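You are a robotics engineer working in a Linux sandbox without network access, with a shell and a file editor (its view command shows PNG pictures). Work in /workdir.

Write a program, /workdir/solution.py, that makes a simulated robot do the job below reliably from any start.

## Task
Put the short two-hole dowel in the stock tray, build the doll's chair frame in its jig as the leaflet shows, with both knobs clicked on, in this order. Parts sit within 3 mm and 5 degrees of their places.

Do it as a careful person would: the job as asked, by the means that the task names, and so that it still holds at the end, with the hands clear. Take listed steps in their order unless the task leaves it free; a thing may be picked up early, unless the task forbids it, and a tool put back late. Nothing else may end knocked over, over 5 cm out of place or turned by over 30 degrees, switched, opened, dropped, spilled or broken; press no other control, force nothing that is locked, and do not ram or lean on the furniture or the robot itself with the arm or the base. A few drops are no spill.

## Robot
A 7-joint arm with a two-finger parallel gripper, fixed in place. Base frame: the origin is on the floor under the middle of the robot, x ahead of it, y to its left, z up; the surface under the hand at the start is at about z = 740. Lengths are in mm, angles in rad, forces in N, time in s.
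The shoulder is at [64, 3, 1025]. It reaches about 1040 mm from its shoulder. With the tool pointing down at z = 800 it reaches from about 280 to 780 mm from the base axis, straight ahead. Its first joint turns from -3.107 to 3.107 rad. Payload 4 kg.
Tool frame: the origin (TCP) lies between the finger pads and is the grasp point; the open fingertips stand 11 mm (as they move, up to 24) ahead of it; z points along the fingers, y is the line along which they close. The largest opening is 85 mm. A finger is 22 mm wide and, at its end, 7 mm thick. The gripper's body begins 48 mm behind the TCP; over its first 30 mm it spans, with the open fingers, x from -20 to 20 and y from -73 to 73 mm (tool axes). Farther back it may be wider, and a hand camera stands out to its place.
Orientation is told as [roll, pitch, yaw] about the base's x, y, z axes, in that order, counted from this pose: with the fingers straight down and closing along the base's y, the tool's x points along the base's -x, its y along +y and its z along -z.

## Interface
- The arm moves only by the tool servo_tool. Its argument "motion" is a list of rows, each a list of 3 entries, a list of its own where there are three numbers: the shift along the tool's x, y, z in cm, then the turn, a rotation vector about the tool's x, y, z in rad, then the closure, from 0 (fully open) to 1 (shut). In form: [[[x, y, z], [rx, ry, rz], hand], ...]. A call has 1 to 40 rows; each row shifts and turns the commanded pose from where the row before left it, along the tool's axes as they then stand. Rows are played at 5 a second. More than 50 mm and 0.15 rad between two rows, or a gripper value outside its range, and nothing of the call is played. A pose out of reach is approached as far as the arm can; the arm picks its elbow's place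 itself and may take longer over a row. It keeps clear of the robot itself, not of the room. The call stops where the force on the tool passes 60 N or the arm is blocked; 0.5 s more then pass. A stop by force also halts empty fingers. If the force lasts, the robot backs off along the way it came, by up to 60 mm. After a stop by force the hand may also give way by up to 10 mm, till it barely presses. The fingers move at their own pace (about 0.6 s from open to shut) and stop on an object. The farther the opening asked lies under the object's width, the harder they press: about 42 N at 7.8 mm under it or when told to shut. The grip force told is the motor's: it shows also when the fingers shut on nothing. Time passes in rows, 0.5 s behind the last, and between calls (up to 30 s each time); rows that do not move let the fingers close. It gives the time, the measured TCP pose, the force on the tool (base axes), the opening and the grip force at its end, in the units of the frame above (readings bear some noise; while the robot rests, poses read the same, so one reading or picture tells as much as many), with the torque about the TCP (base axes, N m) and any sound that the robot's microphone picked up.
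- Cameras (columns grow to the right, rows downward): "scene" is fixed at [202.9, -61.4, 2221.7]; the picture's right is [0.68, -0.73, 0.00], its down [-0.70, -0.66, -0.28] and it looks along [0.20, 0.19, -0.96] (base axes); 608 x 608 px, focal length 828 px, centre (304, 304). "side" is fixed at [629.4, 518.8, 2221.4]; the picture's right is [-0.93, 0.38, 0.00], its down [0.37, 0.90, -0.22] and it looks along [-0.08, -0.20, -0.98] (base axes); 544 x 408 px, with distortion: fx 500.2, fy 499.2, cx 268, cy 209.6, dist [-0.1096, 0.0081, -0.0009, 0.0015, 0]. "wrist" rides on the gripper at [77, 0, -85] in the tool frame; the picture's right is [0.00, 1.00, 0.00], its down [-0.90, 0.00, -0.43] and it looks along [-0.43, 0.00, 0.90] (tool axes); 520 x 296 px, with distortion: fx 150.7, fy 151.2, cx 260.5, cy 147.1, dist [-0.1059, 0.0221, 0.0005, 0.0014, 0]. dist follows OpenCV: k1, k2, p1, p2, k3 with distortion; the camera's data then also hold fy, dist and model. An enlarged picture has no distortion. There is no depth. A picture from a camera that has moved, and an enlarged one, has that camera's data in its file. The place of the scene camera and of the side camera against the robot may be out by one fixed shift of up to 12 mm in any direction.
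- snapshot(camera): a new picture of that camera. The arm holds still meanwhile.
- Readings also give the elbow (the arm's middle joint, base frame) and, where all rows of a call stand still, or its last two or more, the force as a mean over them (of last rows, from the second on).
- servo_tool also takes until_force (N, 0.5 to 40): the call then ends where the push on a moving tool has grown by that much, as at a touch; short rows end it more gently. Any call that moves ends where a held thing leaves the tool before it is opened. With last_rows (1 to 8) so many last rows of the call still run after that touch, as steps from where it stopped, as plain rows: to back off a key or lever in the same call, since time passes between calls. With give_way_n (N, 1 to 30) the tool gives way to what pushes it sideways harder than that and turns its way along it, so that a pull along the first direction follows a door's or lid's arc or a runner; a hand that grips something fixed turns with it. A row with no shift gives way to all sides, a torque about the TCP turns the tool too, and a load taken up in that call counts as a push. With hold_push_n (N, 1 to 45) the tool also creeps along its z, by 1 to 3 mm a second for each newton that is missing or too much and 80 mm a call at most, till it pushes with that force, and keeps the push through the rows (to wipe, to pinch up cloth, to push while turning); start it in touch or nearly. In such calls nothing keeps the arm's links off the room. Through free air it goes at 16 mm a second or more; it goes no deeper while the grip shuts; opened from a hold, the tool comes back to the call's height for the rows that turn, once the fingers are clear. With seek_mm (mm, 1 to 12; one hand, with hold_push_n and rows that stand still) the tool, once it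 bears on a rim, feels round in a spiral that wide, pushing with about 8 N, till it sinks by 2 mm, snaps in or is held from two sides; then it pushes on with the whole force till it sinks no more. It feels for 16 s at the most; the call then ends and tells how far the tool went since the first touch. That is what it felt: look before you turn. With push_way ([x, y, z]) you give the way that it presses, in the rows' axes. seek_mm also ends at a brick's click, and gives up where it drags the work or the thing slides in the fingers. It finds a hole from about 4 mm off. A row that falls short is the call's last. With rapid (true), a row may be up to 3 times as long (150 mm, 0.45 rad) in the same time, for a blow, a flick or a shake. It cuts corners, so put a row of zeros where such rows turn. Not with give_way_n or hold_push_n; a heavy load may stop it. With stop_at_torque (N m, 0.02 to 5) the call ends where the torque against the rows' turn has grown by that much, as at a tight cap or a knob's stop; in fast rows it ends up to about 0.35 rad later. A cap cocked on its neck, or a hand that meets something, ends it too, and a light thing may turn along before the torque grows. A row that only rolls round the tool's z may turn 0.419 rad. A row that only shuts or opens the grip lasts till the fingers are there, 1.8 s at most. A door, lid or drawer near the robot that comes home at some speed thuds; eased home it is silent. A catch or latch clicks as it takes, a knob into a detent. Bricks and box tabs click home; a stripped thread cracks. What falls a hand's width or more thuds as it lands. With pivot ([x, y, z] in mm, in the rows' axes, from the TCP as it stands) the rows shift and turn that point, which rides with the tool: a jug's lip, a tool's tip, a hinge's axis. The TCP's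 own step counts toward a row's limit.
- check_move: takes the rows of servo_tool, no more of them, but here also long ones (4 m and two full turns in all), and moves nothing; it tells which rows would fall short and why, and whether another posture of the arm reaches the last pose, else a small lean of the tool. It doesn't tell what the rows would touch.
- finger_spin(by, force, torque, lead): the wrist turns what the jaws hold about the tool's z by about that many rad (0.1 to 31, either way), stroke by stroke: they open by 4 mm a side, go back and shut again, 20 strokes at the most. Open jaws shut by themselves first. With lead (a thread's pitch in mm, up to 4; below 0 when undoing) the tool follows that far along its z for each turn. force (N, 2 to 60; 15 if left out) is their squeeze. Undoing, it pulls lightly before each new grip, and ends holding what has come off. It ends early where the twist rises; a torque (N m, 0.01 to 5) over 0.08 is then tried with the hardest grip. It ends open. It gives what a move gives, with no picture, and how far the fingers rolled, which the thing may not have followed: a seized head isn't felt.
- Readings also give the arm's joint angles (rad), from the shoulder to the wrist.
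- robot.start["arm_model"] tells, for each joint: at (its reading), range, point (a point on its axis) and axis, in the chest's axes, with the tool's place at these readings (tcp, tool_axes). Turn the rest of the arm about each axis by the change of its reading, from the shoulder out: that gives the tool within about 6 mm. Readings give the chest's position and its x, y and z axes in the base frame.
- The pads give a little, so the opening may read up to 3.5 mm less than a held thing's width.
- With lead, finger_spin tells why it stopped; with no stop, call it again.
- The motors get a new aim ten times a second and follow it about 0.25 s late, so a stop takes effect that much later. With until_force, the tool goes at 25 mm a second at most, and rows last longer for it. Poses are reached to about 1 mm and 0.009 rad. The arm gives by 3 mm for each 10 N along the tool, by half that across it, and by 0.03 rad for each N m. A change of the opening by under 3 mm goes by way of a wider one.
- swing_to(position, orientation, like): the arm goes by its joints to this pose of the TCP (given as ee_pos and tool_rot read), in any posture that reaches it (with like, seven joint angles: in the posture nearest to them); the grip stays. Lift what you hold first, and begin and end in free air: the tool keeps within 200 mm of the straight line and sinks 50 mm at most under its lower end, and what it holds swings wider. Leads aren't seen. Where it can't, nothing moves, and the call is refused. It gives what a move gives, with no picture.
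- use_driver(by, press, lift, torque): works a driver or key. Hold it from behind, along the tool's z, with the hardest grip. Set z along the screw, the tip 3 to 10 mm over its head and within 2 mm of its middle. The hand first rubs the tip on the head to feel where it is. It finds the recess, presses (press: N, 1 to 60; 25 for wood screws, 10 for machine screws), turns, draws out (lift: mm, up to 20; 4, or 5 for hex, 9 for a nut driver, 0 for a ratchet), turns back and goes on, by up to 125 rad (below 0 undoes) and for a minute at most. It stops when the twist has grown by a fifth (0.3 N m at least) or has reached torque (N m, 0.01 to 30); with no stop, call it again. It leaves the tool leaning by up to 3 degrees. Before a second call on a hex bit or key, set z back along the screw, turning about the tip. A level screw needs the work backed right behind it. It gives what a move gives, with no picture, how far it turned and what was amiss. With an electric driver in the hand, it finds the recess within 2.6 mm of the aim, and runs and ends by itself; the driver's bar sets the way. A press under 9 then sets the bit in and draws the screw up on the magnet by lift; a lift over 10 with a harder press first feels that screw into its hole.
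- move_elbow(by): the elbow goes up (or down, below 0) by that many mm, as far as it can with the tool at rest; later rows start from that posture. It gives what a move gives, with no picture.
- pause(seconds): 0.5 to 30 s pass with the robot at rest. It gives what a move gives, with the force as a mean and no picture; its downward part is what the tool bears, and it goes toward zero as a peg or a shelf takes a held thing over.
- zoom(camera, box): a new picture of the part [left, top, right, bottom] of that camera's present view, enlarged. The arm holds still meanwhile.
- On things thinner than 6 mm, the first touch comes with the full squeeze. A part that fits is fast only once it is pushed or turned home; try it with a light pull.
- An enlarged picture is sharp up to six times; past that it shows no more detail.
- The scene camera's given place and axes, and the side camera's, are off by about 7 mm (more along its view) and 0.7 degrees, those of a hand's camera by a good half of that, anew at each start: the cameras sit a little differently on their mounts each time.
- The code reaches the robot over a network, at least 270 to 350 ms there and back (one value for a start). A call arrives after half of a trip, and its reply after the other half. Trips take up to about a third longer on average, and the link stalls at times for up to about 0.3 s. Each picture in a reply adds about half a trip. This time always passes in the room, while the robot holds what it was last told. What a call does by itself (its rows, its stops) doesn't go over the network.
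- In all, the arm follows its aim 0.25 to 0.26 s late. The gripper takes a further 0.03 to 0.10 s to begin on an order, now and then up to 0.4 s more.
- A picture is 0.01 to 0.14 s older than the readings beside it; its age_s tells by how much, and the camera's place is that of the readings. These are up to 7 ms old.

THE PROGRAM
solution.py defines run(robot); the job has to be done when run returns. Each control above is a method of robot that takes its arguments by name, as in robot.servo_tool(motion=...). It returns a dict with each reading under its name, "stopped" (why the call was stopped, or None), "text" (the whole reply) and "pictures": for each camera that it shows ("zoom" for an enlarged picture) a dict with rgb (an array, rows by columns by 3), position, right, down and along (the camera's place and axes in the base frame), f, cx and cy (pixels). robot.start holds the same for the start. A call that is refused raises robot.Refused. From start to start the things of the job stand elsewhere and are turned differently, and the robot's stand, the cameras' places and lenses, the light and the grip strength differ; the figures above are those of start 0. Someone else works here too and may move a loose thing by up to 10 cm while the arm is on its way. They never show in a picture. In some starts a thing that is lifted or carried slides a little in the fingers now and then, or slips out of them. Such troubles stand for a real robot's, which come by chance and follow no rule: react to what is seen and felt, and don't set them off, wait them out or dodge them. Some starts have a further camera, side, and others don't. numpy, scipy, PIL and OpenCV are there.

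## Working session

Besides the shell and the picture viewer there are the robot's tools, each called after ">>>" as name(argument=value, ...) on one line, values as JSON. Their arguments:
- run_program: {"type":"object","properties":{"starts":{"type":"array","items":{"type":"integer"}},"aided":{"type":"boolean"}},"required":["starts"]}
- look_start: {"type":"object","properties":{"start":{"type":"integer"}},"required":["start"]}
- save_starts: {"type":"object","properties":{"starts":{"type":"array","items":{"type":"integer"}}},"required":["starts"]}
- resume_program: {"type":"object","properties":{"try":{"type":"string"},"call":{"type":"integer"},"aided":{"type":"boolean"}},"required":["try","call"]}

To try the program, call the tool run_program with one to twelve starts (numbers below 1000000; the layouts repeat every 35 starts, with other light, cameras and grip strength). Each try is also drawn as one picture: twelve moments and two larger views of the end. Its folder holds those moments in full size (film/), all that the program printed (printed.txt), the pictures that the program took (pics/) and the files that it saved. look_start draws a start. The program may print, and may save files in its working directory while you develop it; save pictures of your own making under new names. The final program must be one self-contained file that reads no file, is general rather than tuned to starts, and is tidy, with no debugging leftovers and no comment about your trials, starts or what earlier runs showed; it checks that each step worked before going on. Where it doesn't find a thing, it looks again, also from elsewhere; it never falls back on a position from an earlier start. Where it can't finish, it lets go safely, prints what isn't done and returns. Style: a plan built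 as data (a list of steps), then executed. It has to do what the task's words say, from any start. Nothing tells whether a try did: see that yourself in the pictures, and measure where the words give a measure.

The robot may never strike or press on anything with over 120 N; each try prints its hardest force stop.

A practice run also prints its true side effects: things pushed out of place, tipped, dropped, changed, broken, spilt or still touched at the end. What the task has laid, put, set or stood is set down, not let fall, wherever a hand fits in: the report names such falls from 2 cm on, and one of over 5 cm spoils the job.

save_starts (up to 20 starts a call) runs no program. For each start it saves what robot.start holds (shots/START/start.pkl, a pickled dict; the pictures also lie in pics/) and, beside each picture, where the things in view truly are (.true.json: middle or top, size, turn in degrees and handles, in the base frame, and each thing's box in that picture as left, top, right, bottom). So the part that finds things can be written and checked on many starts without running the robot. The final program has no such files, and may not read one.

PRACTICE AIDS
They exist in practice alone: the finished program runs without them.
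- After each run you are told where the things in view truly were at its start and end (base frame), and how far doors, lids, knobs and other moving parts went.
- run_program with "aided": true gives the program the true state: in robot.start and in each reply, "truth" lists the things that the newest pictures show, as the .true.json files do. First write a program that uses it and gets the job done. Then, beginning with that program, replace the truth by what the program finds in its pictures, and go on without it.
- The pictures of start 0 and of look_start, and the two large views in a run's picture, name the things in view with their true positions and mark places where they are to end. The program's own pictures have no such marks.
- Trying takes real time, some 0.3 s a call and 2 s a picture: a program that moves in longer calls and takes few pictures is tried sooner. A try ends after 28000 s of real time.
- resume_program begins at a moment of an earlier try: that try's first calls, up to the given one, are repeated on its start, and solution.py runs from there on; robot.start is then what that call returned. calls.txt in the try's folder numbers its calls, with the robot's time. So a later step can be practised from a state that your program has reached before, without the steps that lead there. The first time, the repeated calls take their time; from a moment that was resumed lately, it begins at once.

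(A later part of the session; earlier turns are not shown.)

```bash
cd /workdir; wc -l src/*.py dev/*.py; cat src/00_head.py src/10_kin.py src/20_room.py
```

```text
   99 src/00_head.py
   61 src/10_kin.py
   92 src/20_room.py
  156 src/30_arm.py
  109 src/40_shapes.py
  404 src/50_vision.py
  260 src/60_bench.py
  159 src/70_plan.py
  295 src/80_job.py
   45 dev/ba0.py
   13 dev/base0.py
   31 dev/colours.py
   28 dev/common.py
   13 dev/det.py
   61 dev/geom.py
   20 dev/gripview.py
   28 dev/lay.py
   31 dev/load.py
   24 dev/main2.py
   10 dev/main3.py
   15 dev/plan.py
   10 dev/rec.py
   19 dev/survey_main.py
 1983 total
"""Puts the two-hole dowel in the stock tray and builds the doll's chair frame in its jig.

The hand camera surveys the table and is calibrated on the jig. The job is a list of steps (PLAN).
Each step finds its part afresh, chooses a clear grip, measures the part in the fingers and checks
the result. Lengths are in mm, angles in rad.
"""
from dataclasses import dataclass, field, replace
from itertools import product

import cv2
import numpy as np
from scipy import ndimage
from scipy.optimize import least_squares
from scipy.spatial.transform import Rotation

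UP = np.array([0.0, 0.0, 1.0])
DEG = np.pi / 180


class Trouble(Exception):
    """Something did not go as planned."""


# ---------------------------------------------------------------- geometry

def unit(v):
    v = np.asarray(v, float)
    return v / np.linalg.norm(v, axis=-1, keepdims=True)


def length(v):
    return np.linalg.norm(v, axis=-1)


def turn(rotvec):
    return Rotation.from_rotvec(rotvec).as_matrix()


def rotvec_of(matrix):
    return Rotation.from_matrix(matrix).as_rotvec()


def level(azimuth):
    return np.array([np.cos(azimuth), np.sin(azimuth), 0.0])


def azimuth_of(v):
    return np.arctan2(v[1], v[0])


def angle_between(a, b):
    return np.arccos(np.clip(unit(a) @ unit(b), -1, 1))


def frame_on(z, x=None):
    """A right-handed frame with this z axis and its x axis as near to x as can be."""
    z = unit(z)
    x = np.eye(3)[np.argmin(np.abs(z))] if x is None else x
    y = unit(np.cross(z, x))
    return np.column_stack([np.cross(y, z), y, z])


def hand_frame(azimuth, tilt):
    """Fingers tilted from straight down towards the azimuth; the camera is on that side too."""
    out = level(azimuth)
    return frame_on(np.sin(tilt) * out - np.cos(tilt) * UP, np.cos(tilt) * out + np.sin(tilt) * UP)


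@dataclass
class Pose:
    p: np.ndarray
    R: np.ndarray

    def __matmul__(self, other):
        return Pose(self.p + self.R @ other.p, self.R @ other.R)

    def inverse(self):
        return Pose(-self.R.T @ self.p, self.R.T)

    def place(self, local):
        return self.p + np.asarray(local) @ self.R.T

    def local(self, points):
        return (np.asarray(points) - self.p) @ self.R

    def shifted(self, by):
        return Pose(self.p + by, self.R)

    def towards(self, other, share):
        swing = rotvec_of(self.R.T @ other.R)
        return Pose(self.p + share * (other.p - self.p), self.R @ turn(share * swing))

    @property
    def axis(self):
        return self.R[:, 2]


END_FOR_END = Pose(np.zeros(3), np.diag([1.0, -1.0, -1.0]))


# ---------------------------------------------------------------- the arm's kinematics

class Kinematics:
    """Forward and inverse kinematics of many postures at once, from the robot's own arm model."""

    def __init__(self, start):
        model = start["arm_model"]
        chest = Pose(np.array(start["chest position"]), np.array(start["chest axes"]).T)
        self.points = chest.place(model["point"])
        self.axes = unit(np.array(model["axis"]) @ chest.R.T)
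        self.limits = np.array(model["range"])
        self.tool = chest @ Pose(np.array(model["tcp"]), np.array(model["tool_axes"]).T)
        links = [Pose(p[0], R[0]) for p, R in self._links(-np.array([model["at"]]))]
        self.points = np.array([link.place(p) for link, p in zip(links, self.points)])
        self.axes = np.array([link.R @ a for link, a in zip(links, self.axes)])
        self.tool = links[-1] @ self.tool
        self.shoulder = np.append(self.points[0, :2], self.points[1, 2])
        self.upper_arm, self.forearm = np.diff(self.points[[1, 3, 5], 2])
        self.wrist_in_tool = self.tool.local(self.points[5])

    def _links(self, q):
        p, R = np.zeros((len(q), 3)), np.tile(np.eye(3), (len(q), 1, 1))
        for point, axis, angle in zip(self.points, self.axes, q.T):
            step = turn(angle[:, None] * axis)
            p = p + np.einsum("nij,nj->ni", R, point - step @ point)
            R = R @ step
            yield p, R

    def forward(self, q):
        """The tool's places and axes, and the elbow's places."""
        links = list(self._links(q))
        p, R = links[-1]
        return p + R @ self.tool.p, R @ self.tool.R, links[3][0] + links[3][1] @ self.points[3]

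    def inverse(self, p, R, swivel, flip):
        """Elbow-up postures with the third joint at swivel and the wrist bent to the side flip."""
        wrist = p + R @ self.wrist_in_tool
        aim = wrist - self.shoulder
        a, b = self.upper_arm, self.forearm
        for _ in range(5):
            q4 = np.arccos(np.clip((length(aim) ** 2 - a * a - b * b) / (2 * a * b), -1, 1))
            x, y, z = b * np.sin(q4) * np.cos(swivel), -b * np.sin(q4) * np.sin(swivel), a + b * np.cos(q4)
            q2 = np.arccos(np.clip(aim[:, 2] / np.hypot(x, z), -1, 1)) - np.arctan2(x, z)
            q1 = np.arctan2(aim[:, 1], aim[:, 0]) - np.arctan2(y, x * np.cos(q2) + z * np.sin(q2))
            q = np.column_stack([q1, q2, np.broadcast_to(swivel, q1.shape), q4])
            shift, forearm = list(self._links(q))[-1]
            miss = wrist - shift - forearm @ self.points[5]
            aim = aim + miss
        M = forearm.transpose(0, 2, 1) @ R @ self.tool.R.T
        q = np.column_stack([q, -np.arctan2(flip * M[:, 1, 2], flip * M[:, 0, 2]),
                             flip * np.arccos(np.clip(M[:, 2, 2], -1, 1)),
                             -np.arctan2(flip * M[:, 2, 1], -flip * M[:, 2, 0])])
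        q[length(miss) > 3] = np.nan
        return q

    def slack(self, q):
        """How far each posture is from a joint's end, a stretched elbow and a straight wrist."""
        ends = np.minimum(q - self.limits[:, 0], self.limits[:, 1] - q).min(-1)
        return np.nan_to_num(np.minimum(ends, np.minimum(q[..., 3] - 0.15, np.abs(q[..., 5]))), nan=-1)


# ---------------------------------------------------------------- solids and the hand's shape

@dataclass
class Block:
    """A convex solid: the points on the inner side of all its planes."""
    normals: np.ndarray
    offsets: np.ndarray

    @classmethod
    def box(cls, pose, low, high):
        normals = np.vstack([pose.R.T, -pose.R.T])
        return cls(normals, normals @ pose.p + np.concatenate([high, np.negative(low)]))

    def cut(self, point, normal):
        return Block(np.vstack([self.normals, normal]), np.append(self.offsets, point @ normal))

    def distance(self, points):
        return (points @ self.normals.T - self.offsets).max(-1)


@dataclass
class Drum:
    """A cylinder about the pose's z axis."""
    pose: Pose
    radius: float
    low: float
    high: float

    def distance(self, points):
        x, y, z = np.moveaxis(self.pose.local(points), -1, 0)
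        side, end = np.hypot(x, y) - self.radius, np.maximum(z - self.high, self.low - z)
        return np.where((side > 0) & (end > 0), np.hypot(side, end), np.maximum(side, end))


def half_space(point, outward):
    return Block(np.array([outward]), np.array([point @ outward]))


MAX_OPENING = 85.0


def fingertip(opening):
    """How far the fingertips stand ahead of the TCP."""
    return 24 - 57 * (1 - np.sqrt(1 - ((opening / 2 - 6.7) / 57) ** 2))


def finger_boxes(opening):
    """Pad, finger and knuckle of both fingers, as pairs of corners in tool axes."""
    y, tip = opening / 2, fingertip(opening)
    boxes = [((-11, y, tip - 38), (11, y + 7, tip)),
             ((-8, y + 7, tip - 40), (8, y + 14, tip - 7)),
             ((-18, y, tip - 56), (18, y + 31, tip - 39))]
    return boxes + [((a[0], -b[1], a[2]), (b[0], -a[1], b[2])) for a, b in boxes]


def box_skin(low, high, spacing, radius):
    ticks = [np.linspace(a, b, int(np.ceil((b - a) / spacing)) + 1) for a, b in zip(low, high)]
    points = np.array(list(product(*ticks)))
    points = points[(np.isclose(points, low) | np.isclose(points, high)).any(1)]
    return np.column_stack([points, np.full(len(points), radius)])


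HAND_BODY = np.vstack([
    box_skin((-19, -38, -103), (19, 38, -48), 13, 3),
    box_skin((-56, -17, -122), (-33, 17, -83), 12, 3),
    box_skin((64, -15, -117), (100, 15, -82), 12, 3),
    box_skin((36, -45, -167), (78, 45, -137), 15, 4),
    [(50, 0, -110, 12), (0, 0, -122, 43), (0, 0, -150, 44), (0, 0, -180, 44), (0, 0, -215, 48),
     (0, 0, -250, 58), (0, 0, -280, 68), (0, 0, -310, 72)]])


def hand_skin(opening):
    """Balls (x, y, z, radius) that outline the hand in tool axes."""
    knuckle, crank = np.array([opening / 2 + 25, fingertip(opening) - 48]), np.array([63, -80])
    links = [(x, side * y, z, 8) for y, z in np.linspace(knuckle, crank, 6)
             for x in (-8, 8) for side in (-1, 1)]
    return np.vstack([box_skin(low, high, 11, 0) for low, high in finger_boxes(opening)]
                     + [links, HAND_BODY])


def clearance(p, R, skin, solids):
    """For each pose (p, R), the least distance between the skin and the solids."""
    points = p[:, None] + skin[:, :3] @ R.transpose(0, 2, 1)
    reach = (length(skin[:, :3]) + skin[:, 3]).max() + 60
    least = np.full(len(p), 60.0)
    for solid in solids:
        near = solid.distance(p) < reach
        if near.any():
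            least[near] = np.minimum(least[near], (solid.distance(points[near]) - skin[:, 3]).min(1))
    return least
```

```bash
cd /workdir; cat src/30_arm.py src/40_shapes.py
```

```text
# ---------------------------------------------------------------- moving the arm

DOWNWARD = np.diag([-1.0, 1.0, -1.0])
SWIVELS = (0.0, 0.5, -0.5, 1.0, -1.0)
JOINT_SLACK = 0.16
JOINT_WEIGHTS = np.array([1.5, 1.5, 1.0, 1.0, 0.6, 0.8, 0.5])
LINK_RADIUS = 65.0
TRAVEL_MARGIN = 22.0
EFFORT = 0.25  # the cost of one rad of weighted joint travel


class Arm:
    """The robot's motions, and the postures that make them possible."""

    def __init__(self, robot):
        self.robot = robot
        self.kin = Kinematics(robot.start)
        self.closure = 0.0
        self._note(robot.start)

    def _note(self, reply):
        self.reply = reply
        self.pose = Pose(np.array(reply["ee_pos"]),
                         Rotation.from_euler("xyz", reply["tool_rot"]).as_matrix() @ DOWNWARD)
        self.q = np.array(reply["joint angles"])
        self.opening = reply["grip_width"]
        return reply

    @property
    def force(self):
        return np.array(self.reply.get("mean force", self.reply["ft_force"]))

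    def _rows(self, start, goal, step):
        swing = rotvec_of(start.R.T @ goal.R)
        count = int(max(1, np.ceil(length(goal.p - start.p) / step), np.ceil(length(swing) / 0.1)))
        shift = (goal.p - start.p) / count / 10
        return [[(shift @ start.R @ turn(swing * i / count)).tolist(), (swing / count).tolist(), self.closure]
                for i in range(count)]

    def _still(self, count):
        return [[[0, 0, 0], [0, 0, 0], self.closure]] * count

    def servo(self, rows, **options):
        return self._note(self.robot.servo_tool(motion=rows, **options))

    def rest(self, rows=3):
        return self.servo(self._still(rows))

    def grip(self, opening):
        self.closure = float(np.clip(1 - opening / MAX_OPENING, 0, 1))
        return self.servo(self._still(2))

    def move(self, *goals, step=30.0):
        """Straight lines through free air."""
        rows = [row for a, b in zip((self.pose,) + goals, goals) for row in self._rows(a, b, step)]
        rows += self._still(2)
        for first in range(0, len(rows), 40):
            if self.servo(rows[first:first + 40])["stopped"]:
                raise Trouble("a move was stopped: %s" % self.reply["stopped"])
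        if length(self.pose.p - goals[-1].p) > 6:
            raise Trouble("a move fell short")

    def settle(self, goal, within=0.3):
        """Goes to the goal and takes out what the servo misses it by."""
        for _ in range(3):
            if length(goal.p - self.pose.p) < within and length(rotvec_of(self.pose.R.T @ goal.R)) < 0.004:
                return
            self.move(goal)

    def feel(self, goal, force, step):
        """Moves towards the goal until the push has grown by force; tells whether it touched."""
        rows = self._rows(self.pose, goal, step)
        for first in range(0, len(rows), 40):
            if self.servo(rows[first:first + 40], until_force=force)["stopped"]:
                return True
        return False

    def postures(self, p, R):
        """For each path (a row of places p and axes R): its smoothest postures on either side of the wrist.

        Returns the path's index, the postures along it and a cost, for all that the arm can follow.
        """
        found = []
        for flip in (1, -1):
            q = np.array([self.kin.inverse(p.reshape(-1, 3), R.reshape(-1, 3, 3), swivel, flip)
                          for swivel in SWIVELS]).reshape(len(SWIVELS), *p.shape[:2], 7)
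            slack = self.kin.slack(q).min(-1)
            jump = np.nan_to_num(np.abs(np.diff(q, axis=2)), nan=9).max((2, 3), initial=0)
            cost = 3 * np.maximum(0, 0.6 - slack) + 0.6 * np.abs(SWIVELS)[:, None]
            cost[(slack < JOINT_SLACK) | (jump > 0.9)] = np.inf
            found += [(index, q[best, index], cost[best, index])
                      for index, best in enumerate(cost.argmin(0)) if np.isfinite(cost[best, index])]
        return found

    def effort(self, q, since=None):
        return length((q - (self.q if since is None else since)) * JOINT_WEIGHTS)

    def forearm_room(self, q, solids):
        """In each of the postures, the forearm's clearance from the solids and the hand's from the robot."""
        p, R, elbow = self.kin.forward(q)
        wrist = p + R @ self.kin.wrist_in_tool
        forearm = np.linspace(wrist, elbow, 5, axis=1)
        links = np.min([solid.distance(forearm).min(1) for solid in solids], axis=0) - LINK_RADIUS
        body = np.min(length(np.linspace(p, wrist, 4, axis=1)[..., :2] - self.kin.shoulder[:2]), axis=1) - 150
        return np.minimum(links, body)

    def room(self, q, skin, solids):
        """The clearance of hand, load and forearm in each of the postures."""
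        p, R, _ = self.kin.forward(q)
        return np.minimum(clearance(p, R, skin, solids), self.forearm_room(q, solids))

    def _sweep(self, a, b):
        ends = self.kin.forward(np.array([a, b]))[0]
        count = int(max(length(ends[1] - ends[0]) / 25, np.abs(b - a).max() / 0.08)) + 3
        return np.linspace(a, b, count)

    def route(self, goal, skin, solids):
        """Postures that lead to the goal posture, raised at the shoulder as far as the room needs."""
        ends = self.room(np.array([self.q, goal]), skin, solids)
        shoulder = np.eye(7)[1]

        def clear(a, b, margin):
            return self.room(self._sweep(a, b), skin, solids).min() >= min(TRAVEL_MARGIN, margin)

        lifts = sorted(product((0, 0.12, 0.25, 0.4, 0.6), repeat=2),
                       key=lambda pair: sum(pair) + 0.3 * np.count_nonzero(pair))
        for margin in (TRAVEL_MARGIN, 10):
            for up, down in lifts:
                a, b = self.q - up * shoulder * np.sign(self.q[1]), goal - down * shoulder
                least = min([margin] + [room - 2 for room, lift in zip(ends, (up, down)) if not lift])
                if (least >= 8 and clear(a, b, least) and clear(self.q, a, min(margin, ends[0] - 2))
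                        and clear(b, goal, min(margin, ends[1] - 2))):
                    return [q for q, used in ((a, up), (b, down), (goal, True)) if used]
        return None

    def swing(self, route, goal):
        """Follows a route in hops short enough to stay near it, and ends at the goal pose."""
        pending = list(route)
        while pending:
            p, R, _ = self.kin.forward(self._sweep(self.q, pending[0]))
            off_line = length(p - np.linspace(p[0], p[-1], len(p))).max()
            if off_line > 150 or p[:, 2].min() < min(p[0, 2], p[-1, 2]) - 35:
                pending.insert(0, (self.q + pending[0]) / 2)
                continue
            q = pending.pop(0)
            hop = Pose(p[-1], R[-1]) if pending else goal
            try:
                self._note(self.robot.swing_to(
                    position=hop.p.tolist(), like=q.tolist(),
                    orientation=Rotation.from_matrix(hop.R @ DOWNWARD).as_euler("xyz").tolist()))
            except self.robot.Refused as why:
                raise Trouble("a swing was refused: %s" % why)
            if self.reply["stopped"]:
                raise Trouble("a swing was stopped: %s" % self.reply["stopped"])


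# ---------------------------------------------------------------- what the things look like

TABLE_Z = 740.0
TABLE_DEPTH = (660.0, 740.0)
SOCKET_X = 88.0
OUTER_HOLE_X = 119.0
JIG_HALF, JIG_HEIGHT = (124.8, 35.0), 26.0
SOCKET_FLOOR = 6.0
RAIL_RADIUS, RAIL_HALF = 12.5, 140.0
ROD_RADIUS, ROD_HALF, ROD_FOOT = 6.0, 101.0, 26.0
BORE_RADIUS = 6.6
KNOB_RADIUS = 11.0
RACK_TOP = 12.0
TRAY_HALF, TRAY_HEIGHT, TRAY_FLOOR, TRAY_WALL = (165.0, 40.0), 30.0, 5.0, 7.0
CIRCLE = np.linspace(0, 2 * np.pi, 48, endpoint=False)


@dataclass(eq=False)
class Shape:
    """A thing in its own axes. Round things have their axis along z."""
    name: str
    colour: str
    hulls: list  # convex pieces, each as its corner points
    marks: list = field(default_factory=list)  # (closed curve, the way it faces, +1 if bright inside)
    radius: float = 0.0
    half: float = 0.0


def ring(radius, z, x=0.0, y=0.0):
    return np.column_stack([x + radius * np.cos(CIRCLE), y + radius * np.sin(CIRCLE), np.full(len(CIRCLE), z)])


def turned(radius, low, high, bevel=0.0):
    return np.vstack([ring(radius - bevel, low), ring(radius, low + bevel),
                      ring(radius, high - bevel), ring(radius - bevel, high)])


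def corners(low, high):
    return np.array(list(product(*zip(low, high))), float)


def rounded(low, high, radius):
    ball = np.array([way for way in product((-1, 0, 1), repeat=3) if any(way)])
    return (corners(np.add(low, radius), np.subtract(high, radius))[:, None] + radius * unit(ball)).reshape(-1, 3)


def bore_mouths(half, radius=BORE_RADIUS):
    return [(ring(radius, side * half), side * UP, -1) for side in (1, -1)]


def cross_holes(places):
    """The mouths of holes drilled along x through a rail."""
    y, z = BORE_RADIUS * np.cos(CIRCLE), BORE_RADIUS * np.sin(CIRCLE)
    return [(np.column_stack([side * np.sqrt(RAIL_RADIUS ** 2 - y * y), y, z + end * place]),
             np.array([side, 0, 0]), -1) for place in places for end in (1, -1) for side in (1, -1)]


def bead(name, colour):
    barrel = np.vstack([ring(13 - 3.9 * z * z, 11 * z) for z in np.linspace(-1, 1, 11)])
    return Shape(name, colour, [barrel], bore_mouths(11), 13, 11)


BAR = Shape("rail or dowel", "pale", [turned(RAIL_RADIUS, -RAIL_HALF, RAIL_HALF, 1)], [], RAIL_RADIUS, RAIL_HALF)
RAIL = replace(BAR, name="rail", marks=cross_holes([SOCKET_X, OUTER_HOLE_X]))
DOWEL = replace(BAR, name="dowel", marks=cross_holes([SOCKET_X]))
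ROD = Shape("rod", "pale", [turned(KNOB_RADIUS, -ROD_HALF, ROD_FOOT - ROD_HALF, 1.5),
                            turned(ROD_RADIUS, ROD_FOOT - ROD_HALF, ROD_HALF, 1.5)], [], ROD_RADIUS, ROD_HALF)
ROD_TIP = Shape("rod's tip", "pale", [turned(ROD_RADIUS, 2 * ROD_HALF - 35, 2 * ROD_HALF, 1.5)])
ORANGE_BEAD, GREEN_BEAD = bead("orange bead", "orange"), bead("green bead", "green")
SLEEVE = Shape("sleeve", "pale", [turned(12, -34, 34, 0.5)], bore_mouths(34, 6.8), 12, 34)
KNOB = Shape("knob", "pale", [turned(KNOB_RADIUS, -12, 12, 0.8)], bore_mouths(12)[1:], KNOB_RADIUS, 12)
JIG = Shape("jig", "brown", [corners((-JIG_HALF[0], -JIG_HALF[1], 0), (*JIG_HALF, JIG_HEIGHT))],
            [(ring(11.25, JIG_HEIGHT, x), UP, -1) for x in (-SOCKET_X, SOCKET_X)]
            + [(ring(4.2, JIG_HEIGHT, x, y), UP, 1) for x in (-50, 50) for y in (-22, 22)])
TRAY = Shape("tray", "teal", [rounded((-TRAY_HALF[0], -TRAY_HALF[1], 0), (*TRAY_HALF, TRAY_HEIGHT), 4)])
RACK = Shape("rack", "ochre", [corners((x - 7, -124, 0), (x + 7, 124, 17)) for x in (-55, 55)]
             + [corners((-48, -6, 0), (48, 6, 6))])
LEAFLET = Shape("leaflet", "pale", [np.array([(x, y, z) for x in (-210, 210)
                                              for y, z in ((0, 0), (153, 265), (193, 0))], float)])


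@dataclass(eq=False)
class Thing:
    shape: Shape
    pose: Pose
    fixed: bool = False  # built in, or put away

    def solids(self):
        if self.shape.radius:
            return [Drum(self.pose, length(hull[:, :2]).max(), hull[:, 2].min(), hull[:, 2].max())
                    for hull in self.shape.hulls]
        if self.shape is TRAY:
            x, y = TRAY_HALF
            return [Block.box(self.pose, low, high) for low, high in (
                ((-x, -y, 0), (x, y, TRAY_FLOOR)),
                ((-x, -y, 0), (x, TRAY_WALL - y, TRAY_HEIGHT)), ((-x, y - TRAY_WALL, 0), (x, y, TRAY_HEIGHT)),
                ((-x, -y, 0), (TRAY_WALL - x, y, TRAY_HEIGHT)), ((x - TRAY_WALL, -y, 0), (x, y, TRAY_HEIGHT)))]
        blocks = [Block.box(self.pose, hull.min(0), hull.max(0)) for hull in self.shape.hulls]
        if self.shape is LEAFLET:
            return [blocks[0].cut(self.pose.p, self.pose.R @ unit([0, -265, 153]))]
        return blocks

    def skin(self):
        """Balls (x, y, z, radius) that fill a round thing."""
        return np.array([(*self.pose.place((0, 0, z)), drum.radius + 1) for drum in self.solids()
                         for z in np.arange(drum.low + drum.radius, drum.high, drum.radius).clip(
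                             max=drum.high - 0.8 * drum.radius)])
```

```bash
cd /workdir; cat src/50_vision.py
```

```text
# ---------------------------------------------------------------- pictures

def ramp(value, zero, one):
    return np.clip((value - zero) / (one - zero), 0, 1)


class View:
    """An undistorted picture, the camera's pose (right, down, along) and what the hand hides."""

    def __init__(self, picture, tool, opening, mount):
        self.rgb, self.tool, self.opening = picture["rgb"], tool, opening
        self.f, self.centre = picture["f"], np.array([picture["cx"], picture["cy"]]) - 0.5
        self.tone = cv2.GaussianBlur(np.sqrt(self.rgb.astype(np.float32) + 8), (0, 0), 0.6)
        self.colours = {}
        self.mount_camera(mount)

    def mount_camera(self, mount):
        self.camera = self.tool @ mount
        hulls = [corners(*box) for box in finger_boxes(self.opening) + [((-20, -73, -100), (20, 73, -48))]]
        hulls += [np.vstack([hulls[knuckle], corners((-14, 20 * side, -60), (14, 73 * side, -50))])
                  for knuckle, side in ((2, 1), (5, -1))]
        self.hidden = self.cover([self.tool.place(hull) for hull in hulls], 1.0)

    def project(self, points):
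        local = self.camera.local(points)
        return self.f * local[..., :2] / np.maximum(local[..., 2:], 1) + self.centre

    def depth(self, points):
        return self.camera.local(points)[..., 2]

    def cover(self, hulls, margin):
        """The pixels that these convex solids cover, widened by the margin in mm."""
        mask = np.zeros(self.rgb.shape[:2], np.uint8)
        for hull in hulls:
            depth = self.depth(hull)
            if depth.max() > 15:
                outline = cv2.convexHull(self.project(hull[depth > 15]).clip(-4000, 4000).round().astype(np.int32))
                cv2.fillConvexPoly(mask, outline, 1)
                cv2.polylines(mask, [outline], True, 1, int(min(1 + 2 * margin * self.f / depth.max(), 60)))
        return mask

    def read(self, image, pixels, outside=0.0):
        grid = np.asarray(pixels, np.float32).clip(-9, 9999).reshape(-1, pixels.shape[-2], 2)
        values = cv2.remap(image, grid, None, cv2.INTER_LINEAR, borderValue=(outside,) * 4)
        return values.reshape(pixels.shape[:-1] + image.shape[2:])

    def sees(self, pixels, hidden):
        return self.read(np.float32(hidden), pixels, outside=1.0) < 0.01

    def learn_colours(self, table_points, hidden):
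        """Sorts the pixels by how their colour differs from the table's."""
        pixels = self.project(table_points)
        logs = np.log(cv2.GaussianBlur(self.rgb.astype(np.float32), (0, 0), 0.6) + 4)
        samples = self.read(logs, pixels)[self.sees(pixels, hidden)]
        if len(samples) < 30:
            raise Trouble("the table is not in the picture")
        brightness = samples.mean(1)
        relative = logs - np.median(samples[brightness < np.percentile(brightness, 25) + 0.3], axis=0)
        red, green, blue = np.moveaxis(relative, -1, 0)
        warm, yellow, light = red - green, green - blue, relative.max(-1)
        self.colours = {
            "dark": ramp(light, 0.5, 0.3) * ramp(np.hypot(warm, yellow), 0.24, 0.16),
            "pale": ramp(light, 0.3, 0.6) * ramp(warm, 0.27, 0.19) * ramp(warm, -0.2, -0.1) * ramp(yellow, 0.42, 0.3),
            "brown": ramp(warm, 0.14, 0.2) * ramp(warm, 0.55, 0.45) * ramp(yellow - warm, 0.12, 0.04),
            "ochre": ramp(yellow, 0.18, 0.26) * ramp(warm, 0.05, 0.12) * ramp(yellow - warm, 0, 0.06),
            "orange": ramp(warm, 0.3, 0.45) * ramp(yellow, 0.15, 0.3),
            "green": ramp(warm, 0, -0.12) * ramp(yellow, 0.1, 0.22),
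            "teal": ramp(warm, -0.2, -0.35) * ramp(yellow, 0.2, 0.1)}


# ---------------------------------------------------------------- measuring: fitting outlines to edges

def along_polygon(points, pixels, count):
    """Evenly spread points of a closed polygon, with its outward normals in the picture."""
    sides = np.roll(pixels, -1, 0) - pixels
    sizes = np.maximum(length(sides), 1e-6)
    run = np.append(0, np.cumsum(sizes))
    count = int(np.clip(run[-1] / 3, 16, count))
    wanted = (np.arange(count) + 0.5) / count * run[-1]
    index = np.searchsorted(run, wanted) - 1
    share = ((wanted - run[index]) / sizes[index])[:, None]
    area = np.sum(pixels[:, 0] * sides[:, 1] - pixels[:, 1] * sides[:, 0])
    normals = np.sign(area) * sides[index, ::-1] * [1, -1] / sizes[index, None]
    return points[index], np.roll(points, -1, 0)[index], share, normals


def outline(view, shape, pose):
    """Points of the shape's visible edges in its own axes, their normals and their polarity."""
    curves = []
    for hull in shape.hulls:
        hull = hull[view.depth(pose.place(hull)) > 15]
        if len(hull) > 3:
            pixels = view.project(pose.place(hull)).astype(np.float32)
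            curves.append((hull[cv2.convexHull(pixels, returnPoints=False)[:, 0]], 0))
    bodies = [view.project(pose.place(curve)).astype(np.float32) for curve, _ in curves]
    eye = pose.local(view.camera.p)
    curves += [(curve, polarity) for curve, facing, polarity in shape.marks
               if unit(eye - curve.mean(0)) @ facing > 0.45 and view.depth(pose.place(curve)).min() > 15]
    found = [np.zeros((0, 6))]
    for number, (curve, polarity) in enumerate(curves):
        a, b, share, normals = along_polygon(curve, view.project(pose.place(curve)), 60 if polarity else 240)
        weight = share * view.depth(pose.place(a))[:, None]
        points = a + (b - a) * weight / (weight + (1 - share) * view.depth(pose.place(b))[:, None])
        pixels = view.project(pose.place(points))
        keep = np.ones(len(points), bool)
        for other, body in enumerate(bodies):
            if other != number and not polarity:
                keep &= np.array([cv2.pointPolygonTest(body, tuple(pixel), True) < -1 for pixel in pixels])
        found.append(np.column_stack([points, normals, np.full(len(points), polarity)])[keep])
    found = np.vstack(found)
    return found[:, :3], found[:, 3:5], found[:, 5]


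def edges(view, shape, pose, reach, hidden):
    """The outline's points, normals, nearest edges in the picture and how distinct those are."""
    points, normals, polarity = outline(view, shape, pose)
    if not len(points):
        return points, normals, normals, polarity
    pixels = view.project(pose.place(points))
    span = max(1.5, reach * view.f / np.median(view.depth(pose.place(points))))
    offsets = np.arange(-np.ceil(2 * span) - 2, np.ceil(2 * span) + 3) / 2
    scans = pixels[:, None] + offsets[:, None] * normals[:, None]
    free = view.sees(scans, hidden)
    tones = view.read(3 * view.colours["teal"], scans)[..., None] if shape is TRAY else view.read(view.tone, scans)
    change = tones[:, 2:] - tones[:, :-2]
    strength = length(change) * (free[:, 2:] & free[:, :-2])
    darkens = change.sum(-1) < 0
    strength *= np.where(polarity[:, None] == 0, np.where(darkens, 1, 0.6), darkens == (polarity[:, None] > 0))
    before, here, after = strength[:, :-2], strength[:, 1:-1], strength[:, 2:]
    score = here * (here >= before) * (here > after) * np.exp(-0.5 * (offsets[2:-2] / span) ** 2)
    pick = np.arange(len(points)), score.argmax(1)
    bend = np.minimum(before[pick] + after[pick] - 2 * here[pick], -1e-6)
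    shift = offsets[2:-2][pick[1]] + 0.25 * ((before[pick] - after[pick]) / bend).clip(-1, 1)
    middle = len(offsets) // 2
    seen = free[:, middle - 3:middle + 4].all(1)
    return (points[seen], normals[seen], (pixels + shift[:, None] * normals)[seen],
            ramp(score[pick], 0.3, 1.2)[seen])


@dataclass
class Fit:
    pose: Pose
    support: float  # the share of the visible outline that lies on edges
    count: int


def fit(views, shape, pose, spread, reach=6.0, axes=np.eye(3), hidden=None):
    """Moves the shape until its outline lies on the pictures' edges.

    spread: how far it may be expected to shift along and turn about the columns of axes.
    """
    hidden = hidden or [view.hidden for view in views]
    spread = np.maximum(spread, 1e-5)
    moved = np.zeros(6)
    for window in np.geomspace(reach, min(reach, 0.7), 6):
        found = [edges(view, shape, pose, window, mask) for view, mask in zip(views, hidden)]
        if sum(len(points) for points, *_ in found) < 10:
            return Fit(pose, 0.0, 0)
        for _ in range(3):
            rows, misses, weights, agree = [], [], [], []
            for view, (points, normals, targets, distinct) in zip(views, found):
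                world = pose.place(points)
                local = view.camera.local(world)
                scale = view.f / local[:, 2]
                push = np.column_stack([normals, -np.sum(normals * local[:, :2], 1) / local[:, 2]])
                push = scale[:, None] * push @ view.camera.R.T
                miss = np.sum(normals * (targets - view.project(world)), 1)
                tolerance = np.maximum(0.35 * window * scale, 0.6)
                rows.append(np.hstack([push @ axes, np.cross(world - pose.p, push) @ axes]))
                misses.append(miss)
                weights.append(distinct / (1 + (miss / tolerance) ** 2) ** 2 / (2 * tolerance) ** 2)
                agree.append((distinct > 0.3) & (np.abs(miss) < np.maximum(0.7 * scale, 1.3)))
            rows, misses, weights = np.vstack(rows), np.concatenate(misses), np.concatenate(weights)
            step = np.linalg.solve(rows.T * weights @ rows + np.diag(spread ** -2),
                                   rows.T * weights @ misses - moved / spread ** 2)
            moved += step
            pose = Pose(pose.p + axes @ step[:3], turn(axes @ step[3:]) @ pose.R)
    agree = np.concatenate(agree)
    return Fit(pose, agree.mean(), len(agree))


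# ---------------------------------------------------------------- finding: searching maps of the table

@dataclass
class Table:
    pose: Pose  # its middle, with x to the right and y away from the robot
    half: np.ndarray

    def grid(self, height, cell):
        x, y = np.meshgrid(*(np.arange(-h, h, cell) for h in self.half))
        return self.pose.place(np.stack([x, y, np.full(x.shape, height)], -1))

    def around(self, point, half):
        return Table(Pose(np.append(point[:2], self.pose.p[2]), self.pose.R), np.array([half, half], float))

    def walls(self):
        """Whatever stands at the table's sides and back, taken as walls."""
        return [half_space(self.pose.place(side * (*self.half, 0)), -self.pose.R @ side)
                for side in np.array([(1, 0, 0), (-1, 0, 0), (0, 1, 0)])]


def colour_map(views, hidden, colour, grid, unseen):
    """How much of the colour the views show at each grid point."""
    total, count = np.zeros(grid.shape[:2]), np.zeros(grid.shape[:2])
    for view, mask in zip(views, hidden):
        pixels = view.project(grid)
        weight = view.sees(pixels, mask) * unit(view.camera.p - grid)[..., 2] ** 2
        total += weight * view.read(view.colours[colour], pixels)
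        count += weight
    return np.float32((total + 1e-6 * unseen) / (count + 1e-6))


def rims(view, grid):
    """Where the table's dark surface ends, going right, back, left and forward from the grid's middle."""
    pixels, band = view.project(grid), 3
    picture = view.read(np.dstack([2 * np.log(view.tone), view.colours["dark"]]), pixels)
    seen = view.sees(pixels, view.hidden)
    for quarter in range(4):
        part, known = (np.rot90(image, quarter)[:, len(grid) // 2:] for image in (picture, seen))
        inner, outer = part[:, :-band], part[:, band:]
        step = ramp(length(outer[..., :3] - inner[..., :3]), 0.2, 0.5) * known[:, :-band] * known[:, band:]
        dark_beyond = ndimage.uniform_filter1d(part[..., 3] * known, 16, axis=1, origin=-8)[:, band:]
        yield step * inner[..., 3] * (1 - 0.8 * dark_beyond)


def find_table(views, near, base):
    """The table's top, by the long straight rims round a point on it."""
    cell = 5.0

    def rectangle(azimuth):
        area = Table(Pose(near, frame_on(UP, level(azimuth))), np.array([900.001, 900.001]))
        grid = area.grid(0, cell)
        profiles = np.max([list(rims(view, grid)) for view in views], axis=0).sum(1)
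        profiles[:, :12] = 0
        runs = (np.arange(profiles.shape[1]) + 1.5) * cell
        depths = runs[:, None] + runs
        pairs = (np.sqrt(profiles[1][:, None] + 3) * np.sqrt(profiles[3] + 3)
                 * (depths > TABLE_DEPTH[0]) * (depths < TABLE_DEPTH[1]))
        back, front = runs[list(np.unravel_index(pairs.argmax(), pairs.shape))]
        right, left = runs[profiles[::2].argmax(1)]
        middle = area.pose.place(((right - left) / 2, (back - front) / 2, 0))
        size = np.array([right + left, back + front])
        return profiles[::2].max(1).sum() + 2 * pairs.max(), Table(Pose(middle, area.pose.R), size / 2)

    azimuth = azimuth_of(near - base) - np.pi / 2
    for offsets in (np.arange(-45, 46, 3), np.arange(-2, 2.1, 0.5)):
        azimuth = max(azimuth + offsets * DEG, key=lambda a: rectangle(a)[0])
    return rectangle(azimuth)[1]


def find_leaflet(views, table):
    """The leaflet, by its foot: a straight rim of its width, dark in front and pale behind."""
    cell = 4.0
    grid, hidden = table.grid(0, cell), [view.hidden for view in views]
    pale = colour_map(views, hidden, "pale", grid, 0.0)
    window = Table(Pose(np.zeros(3), table.pose.R), np.array([260.001, 260.001])).grid(0, cell)
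    options = []
    for azimuth in azimuth_of(table.pose.R[:, 0]) + np.arange(-30, 31, 2) * DEG:
        x, y, _ = np.moveaxis(standing(azimuth).local(window), -1, 0)
        board = (np.abs(x) < 210) & (y > 0) & (y < 30)
        border = (np.abs(x) < 240) & (y > -16) & (y < 12) & ~board
        score = cv2.filter2D(pale, -1, np.float32(board / board.sum() - border / border.sum()))
        options.append((score.max(), standing(azimuth).shifted(grid.reshape(-1, 3)[score.argmax()])))
    score, pose = max(options, key=lambda option: option[0])
    return pose if score > 0.4 else None


def find_holes(views, hidden, pose):
    """Tells a rail from the dowel by its holes; returns the shape and its pose with x along them."""
    rolls = np.arange(0, 360, 4) * DEG
    places = np.array([SOCKET_X, -SOCKET_X, OUTER_HOLE_X, -OUTER_HOLE_X])
    spots = np.array([(0, 0), (0.33, 0), (-0.33, 0), (0, 4), (0, -4), (0, 13), (0, -13)])
    angle, z = np.broadcast_arrays(rolls[:, None, None] + spots[:, 0], places[:, None] + spots[:, 1])
    normals = np.stack([np.cos(angle), np.sin(angle), 0 * z], -1)
    points = pose.place(RAIL_RADIUS * normals + z[..., None] * UP)
    total, count = np.zeros(z.shape[:2]), np.zeros(z.shape[:2])
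    for view, mask in zip(views, hidden):
        pixels = view.project(points)
        facing = np.sum(unit(view.camera.p - points) * (normals @ pose.R.T), -1)[..., 0]
        weight = view.sees(pixels, mask).all(-1) * ramp(facing, 0.35, 0.7) * view.f / length(view.camera.p - pose.p)
        tones = view.read(view.tone[..., 0] ** 2, pixels) + 1
        total += weight * (1 - tones[..., :5].mean(-1) / tones[..., 5:].min(-1)).clip(0)
        count += weight
    total, count = (sums.reshape(2, -1, 2, 2).sum((0, 3)) for sums in (total, count))
    inner, outer = (total / (count + 0.1)).T
    best = ndimage.uniform_filter1d(inner + outer, 3, mode="wrap").argmax()
    if inner[best] < 0.2:
        return BAR, pose
    return RAIL if outer[best] > 0.4 * inner[best] else DOWEL, Pose(pose.p, pose.R @ turn(rolls[best] * UP))


def lying(azimuth, height):
    """A round thing's pose above a table point, lying along the azimuth with its x axis up."""
    return Pose(height * UP, frame_on(level(azimuth), UP))


def standing(azimuth=0.0, height=0.0):
    return Pose(height * UP, frame_on(UP, level(azimuth)))


def search(views, hidden, table, shape, stances, heights, count):
    """The best places for the shape in any of the stances, judged by level cuts through it."""
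    extent = length(np.vstack(shape.hulls)).max()
    cell = 2.0 if extent < 50 else 3.0 if shape.radius else 4.0
    maps = [colour_map(views, hidden, shape.colour, table.grid(height, cell), 0.3) - 0.3 for height in heights]
    size = int((extent + 12) / cell)
    window = Table(Pose(np.zeros(3), table.pose.R), np.array([size * cell] * 2) + 1e-3)
    best, which = np.full(maps[0].shape, -1.0), np.zeros(maps[0].shape, int)
    for number, stance in enumerate(stances):
        solids = Thing(shape, stance).solids()
        cuts = []
        for height, amount in zip(heights, maps):
            inside = np.min([solid.distance(window.grid(height, cell)) for solid in solids], axis=0) <= 0
            inside = ndimage.binary_fill_holes(inside)
            gap = ndimage.distance_transform_edt(~inside) * cell
            border = (gap > 3) & (gap < 9)
            kernel = np.float32(inside / inside.sum() - 0.8 * border / border.sum())
            cuts.append(cv2.filter2D(amount, -1, kernel, borderType=cv2.BORDER_CONSTANT))
        score = (np.min(cuts, axis=0) + np.mean(cuts, axis=0)) / 2
        which[score > best] = number
        best = np.maximum(best, score)
    peaks = np.argwhere((best == ndimage.maximum_filter(best, 15)) & (best > 0.25))
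    peaks = peaks[np.argsort(-best[tuple(peaks.T)])][:count]
    places = table.grid(0, cell)
    return [(best[y, x], stances[which[y, x]].shifted(places[y, x])) for y, x in peaks]



def resting_ways(shape):
    """Groups of stances in which the shape may be found, each with the heights to cut it at."""
    half_turn = np.arange(0, 180, 3) * DEG
    if shape in (JIG, TRAY, RACK):
        return [([standing(azimuth) for azimuth in half_turn], [shape.hulls[0][:, 2].max() - 5])]
    if shape.half > 100:
        azimuths = np.arange(0, 360, 3) * DEG if shape is ROD else half_turn
        return [([lying(azimuth, height) for azimuth in azimuths], [height])
                for height in (max(shape.radius, 9), RACK_TOP + shape.radius)]
    ways = [([standing(0, shape.half)], shape.half * np.array([0.5, 1.5]))]
    if shape is SLEEVE:
        ways.append(([lying(azimuth, shape.radius) for azimuth in half_turn[::4]], [shape.radius]))
    return ways


def refit(views, hidden, shape, pose, reach, rise=None):
    """Fits a resting thing that may be off by about reach, and by about rise in height."""
    rise = reach / 2 if rise is None else rise
    if shape.radius and abs(pose.axis[2]) < 0.9:
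        yaw = 0.1 if shape.half > 100 else 0.3
        spread = (rise, reach, reach, yaw, rise / shape.half, 0.2)
        return fit(views, shape, pose, np.array(spread), reach, frame_on(pose.axis, UP), hidden)
    spread = (reach, reach, rise, 0, 0, 0) if shape.radius else (reach, reach, 0, 0, 0, 0.05)
    return fit(views, shape, pose, np.array(spread), reach, np.eye(3), hidden)


def fit_held(view, shape, pose):
    """Fits a thing that may have slid or swung between the pads."""
    axes = frame_on(pose.axis, -np.cross(view.tool.R[:, 1], pose.axis))
    spread = np.array([4, 0.5, 4, 0.015, 0.06, 0.1])
    return max((fit([view], shape, pose, spread, reach, axes) for reach in (2.5, 6)), key=lambda found: found.support)


def colour_share(views, hidden, shape, pose):
    """How much of the shape's visible silhouette has its colour, and that silhouette's area in mm2."""
    amount = seen = 0.0
    for view, mask in zip(views, hidden):
        inside = view.cover([pose.place(hull) for hull in shape.hulls], 0) > mask
        scale = (view.depth(pose.p) / view.f) ** 2
        amount += view.colours[shape.colour][inside].sum() * scale
        seen += inside.sum() * scale
    return amount / max(seen, 1), seen


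def alternatives(shape, pose):
    """The poses that a rough one may stand for: long parts slid along, short ones tumbled."""
    if shape.half > 100:
        return [pose.shifted(slide * pose.axis) for slide in (0, -12, 12)]
    if not 0 < shape.half < 20:
        return [pose]
    azimuths = np.arange(0, 360 if shape is KNOB else 180, 30) * DEG
    foot = pose.p - shape.half * UP
    return ([pose] + [lying(azimuth, shape.radius).shifted(foot) for azimuth in azimuths]
            + [pose @ END_FOR_END] * (shape is KNOB))


def locate(views, hidden, table, area, shape):
    """The pose of the best match for the shape in an area of the table, or None."""
    top = table.grid(0, 10).reshape(-1, 3)
    elsewhere = [mask | (1 - view.cover([top], 0)) for view, mask in zip(views, hidden)]
    best, least = None, 1.2
    for stances, heights in resting_ways(shape):
        for score, rough in search(views, elsewhere, area, shape, stances, heights, 3 if shape.radius else 1):
            if score + 1 <= least:
                break
            if shape in (JIG, RACK):
                return rough if score > 0.3 else None
            matches = [refit(views, hidden, shape, refit(views, hidden, shape, pose, 9).pose, 4)
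                       for pose in alternatives(shape, rough)]
            match = max(matches, key=lambda option: option.count * (option.support - 0.6))
            if (score + match.support > least and match.count > 14 and match.support > 0.6
                    and colour_share(views, hidden, shape, match.pose)[0] > 0.4):
                best, least = match.pose, score + match.support
    locate.last = least
    return best
```

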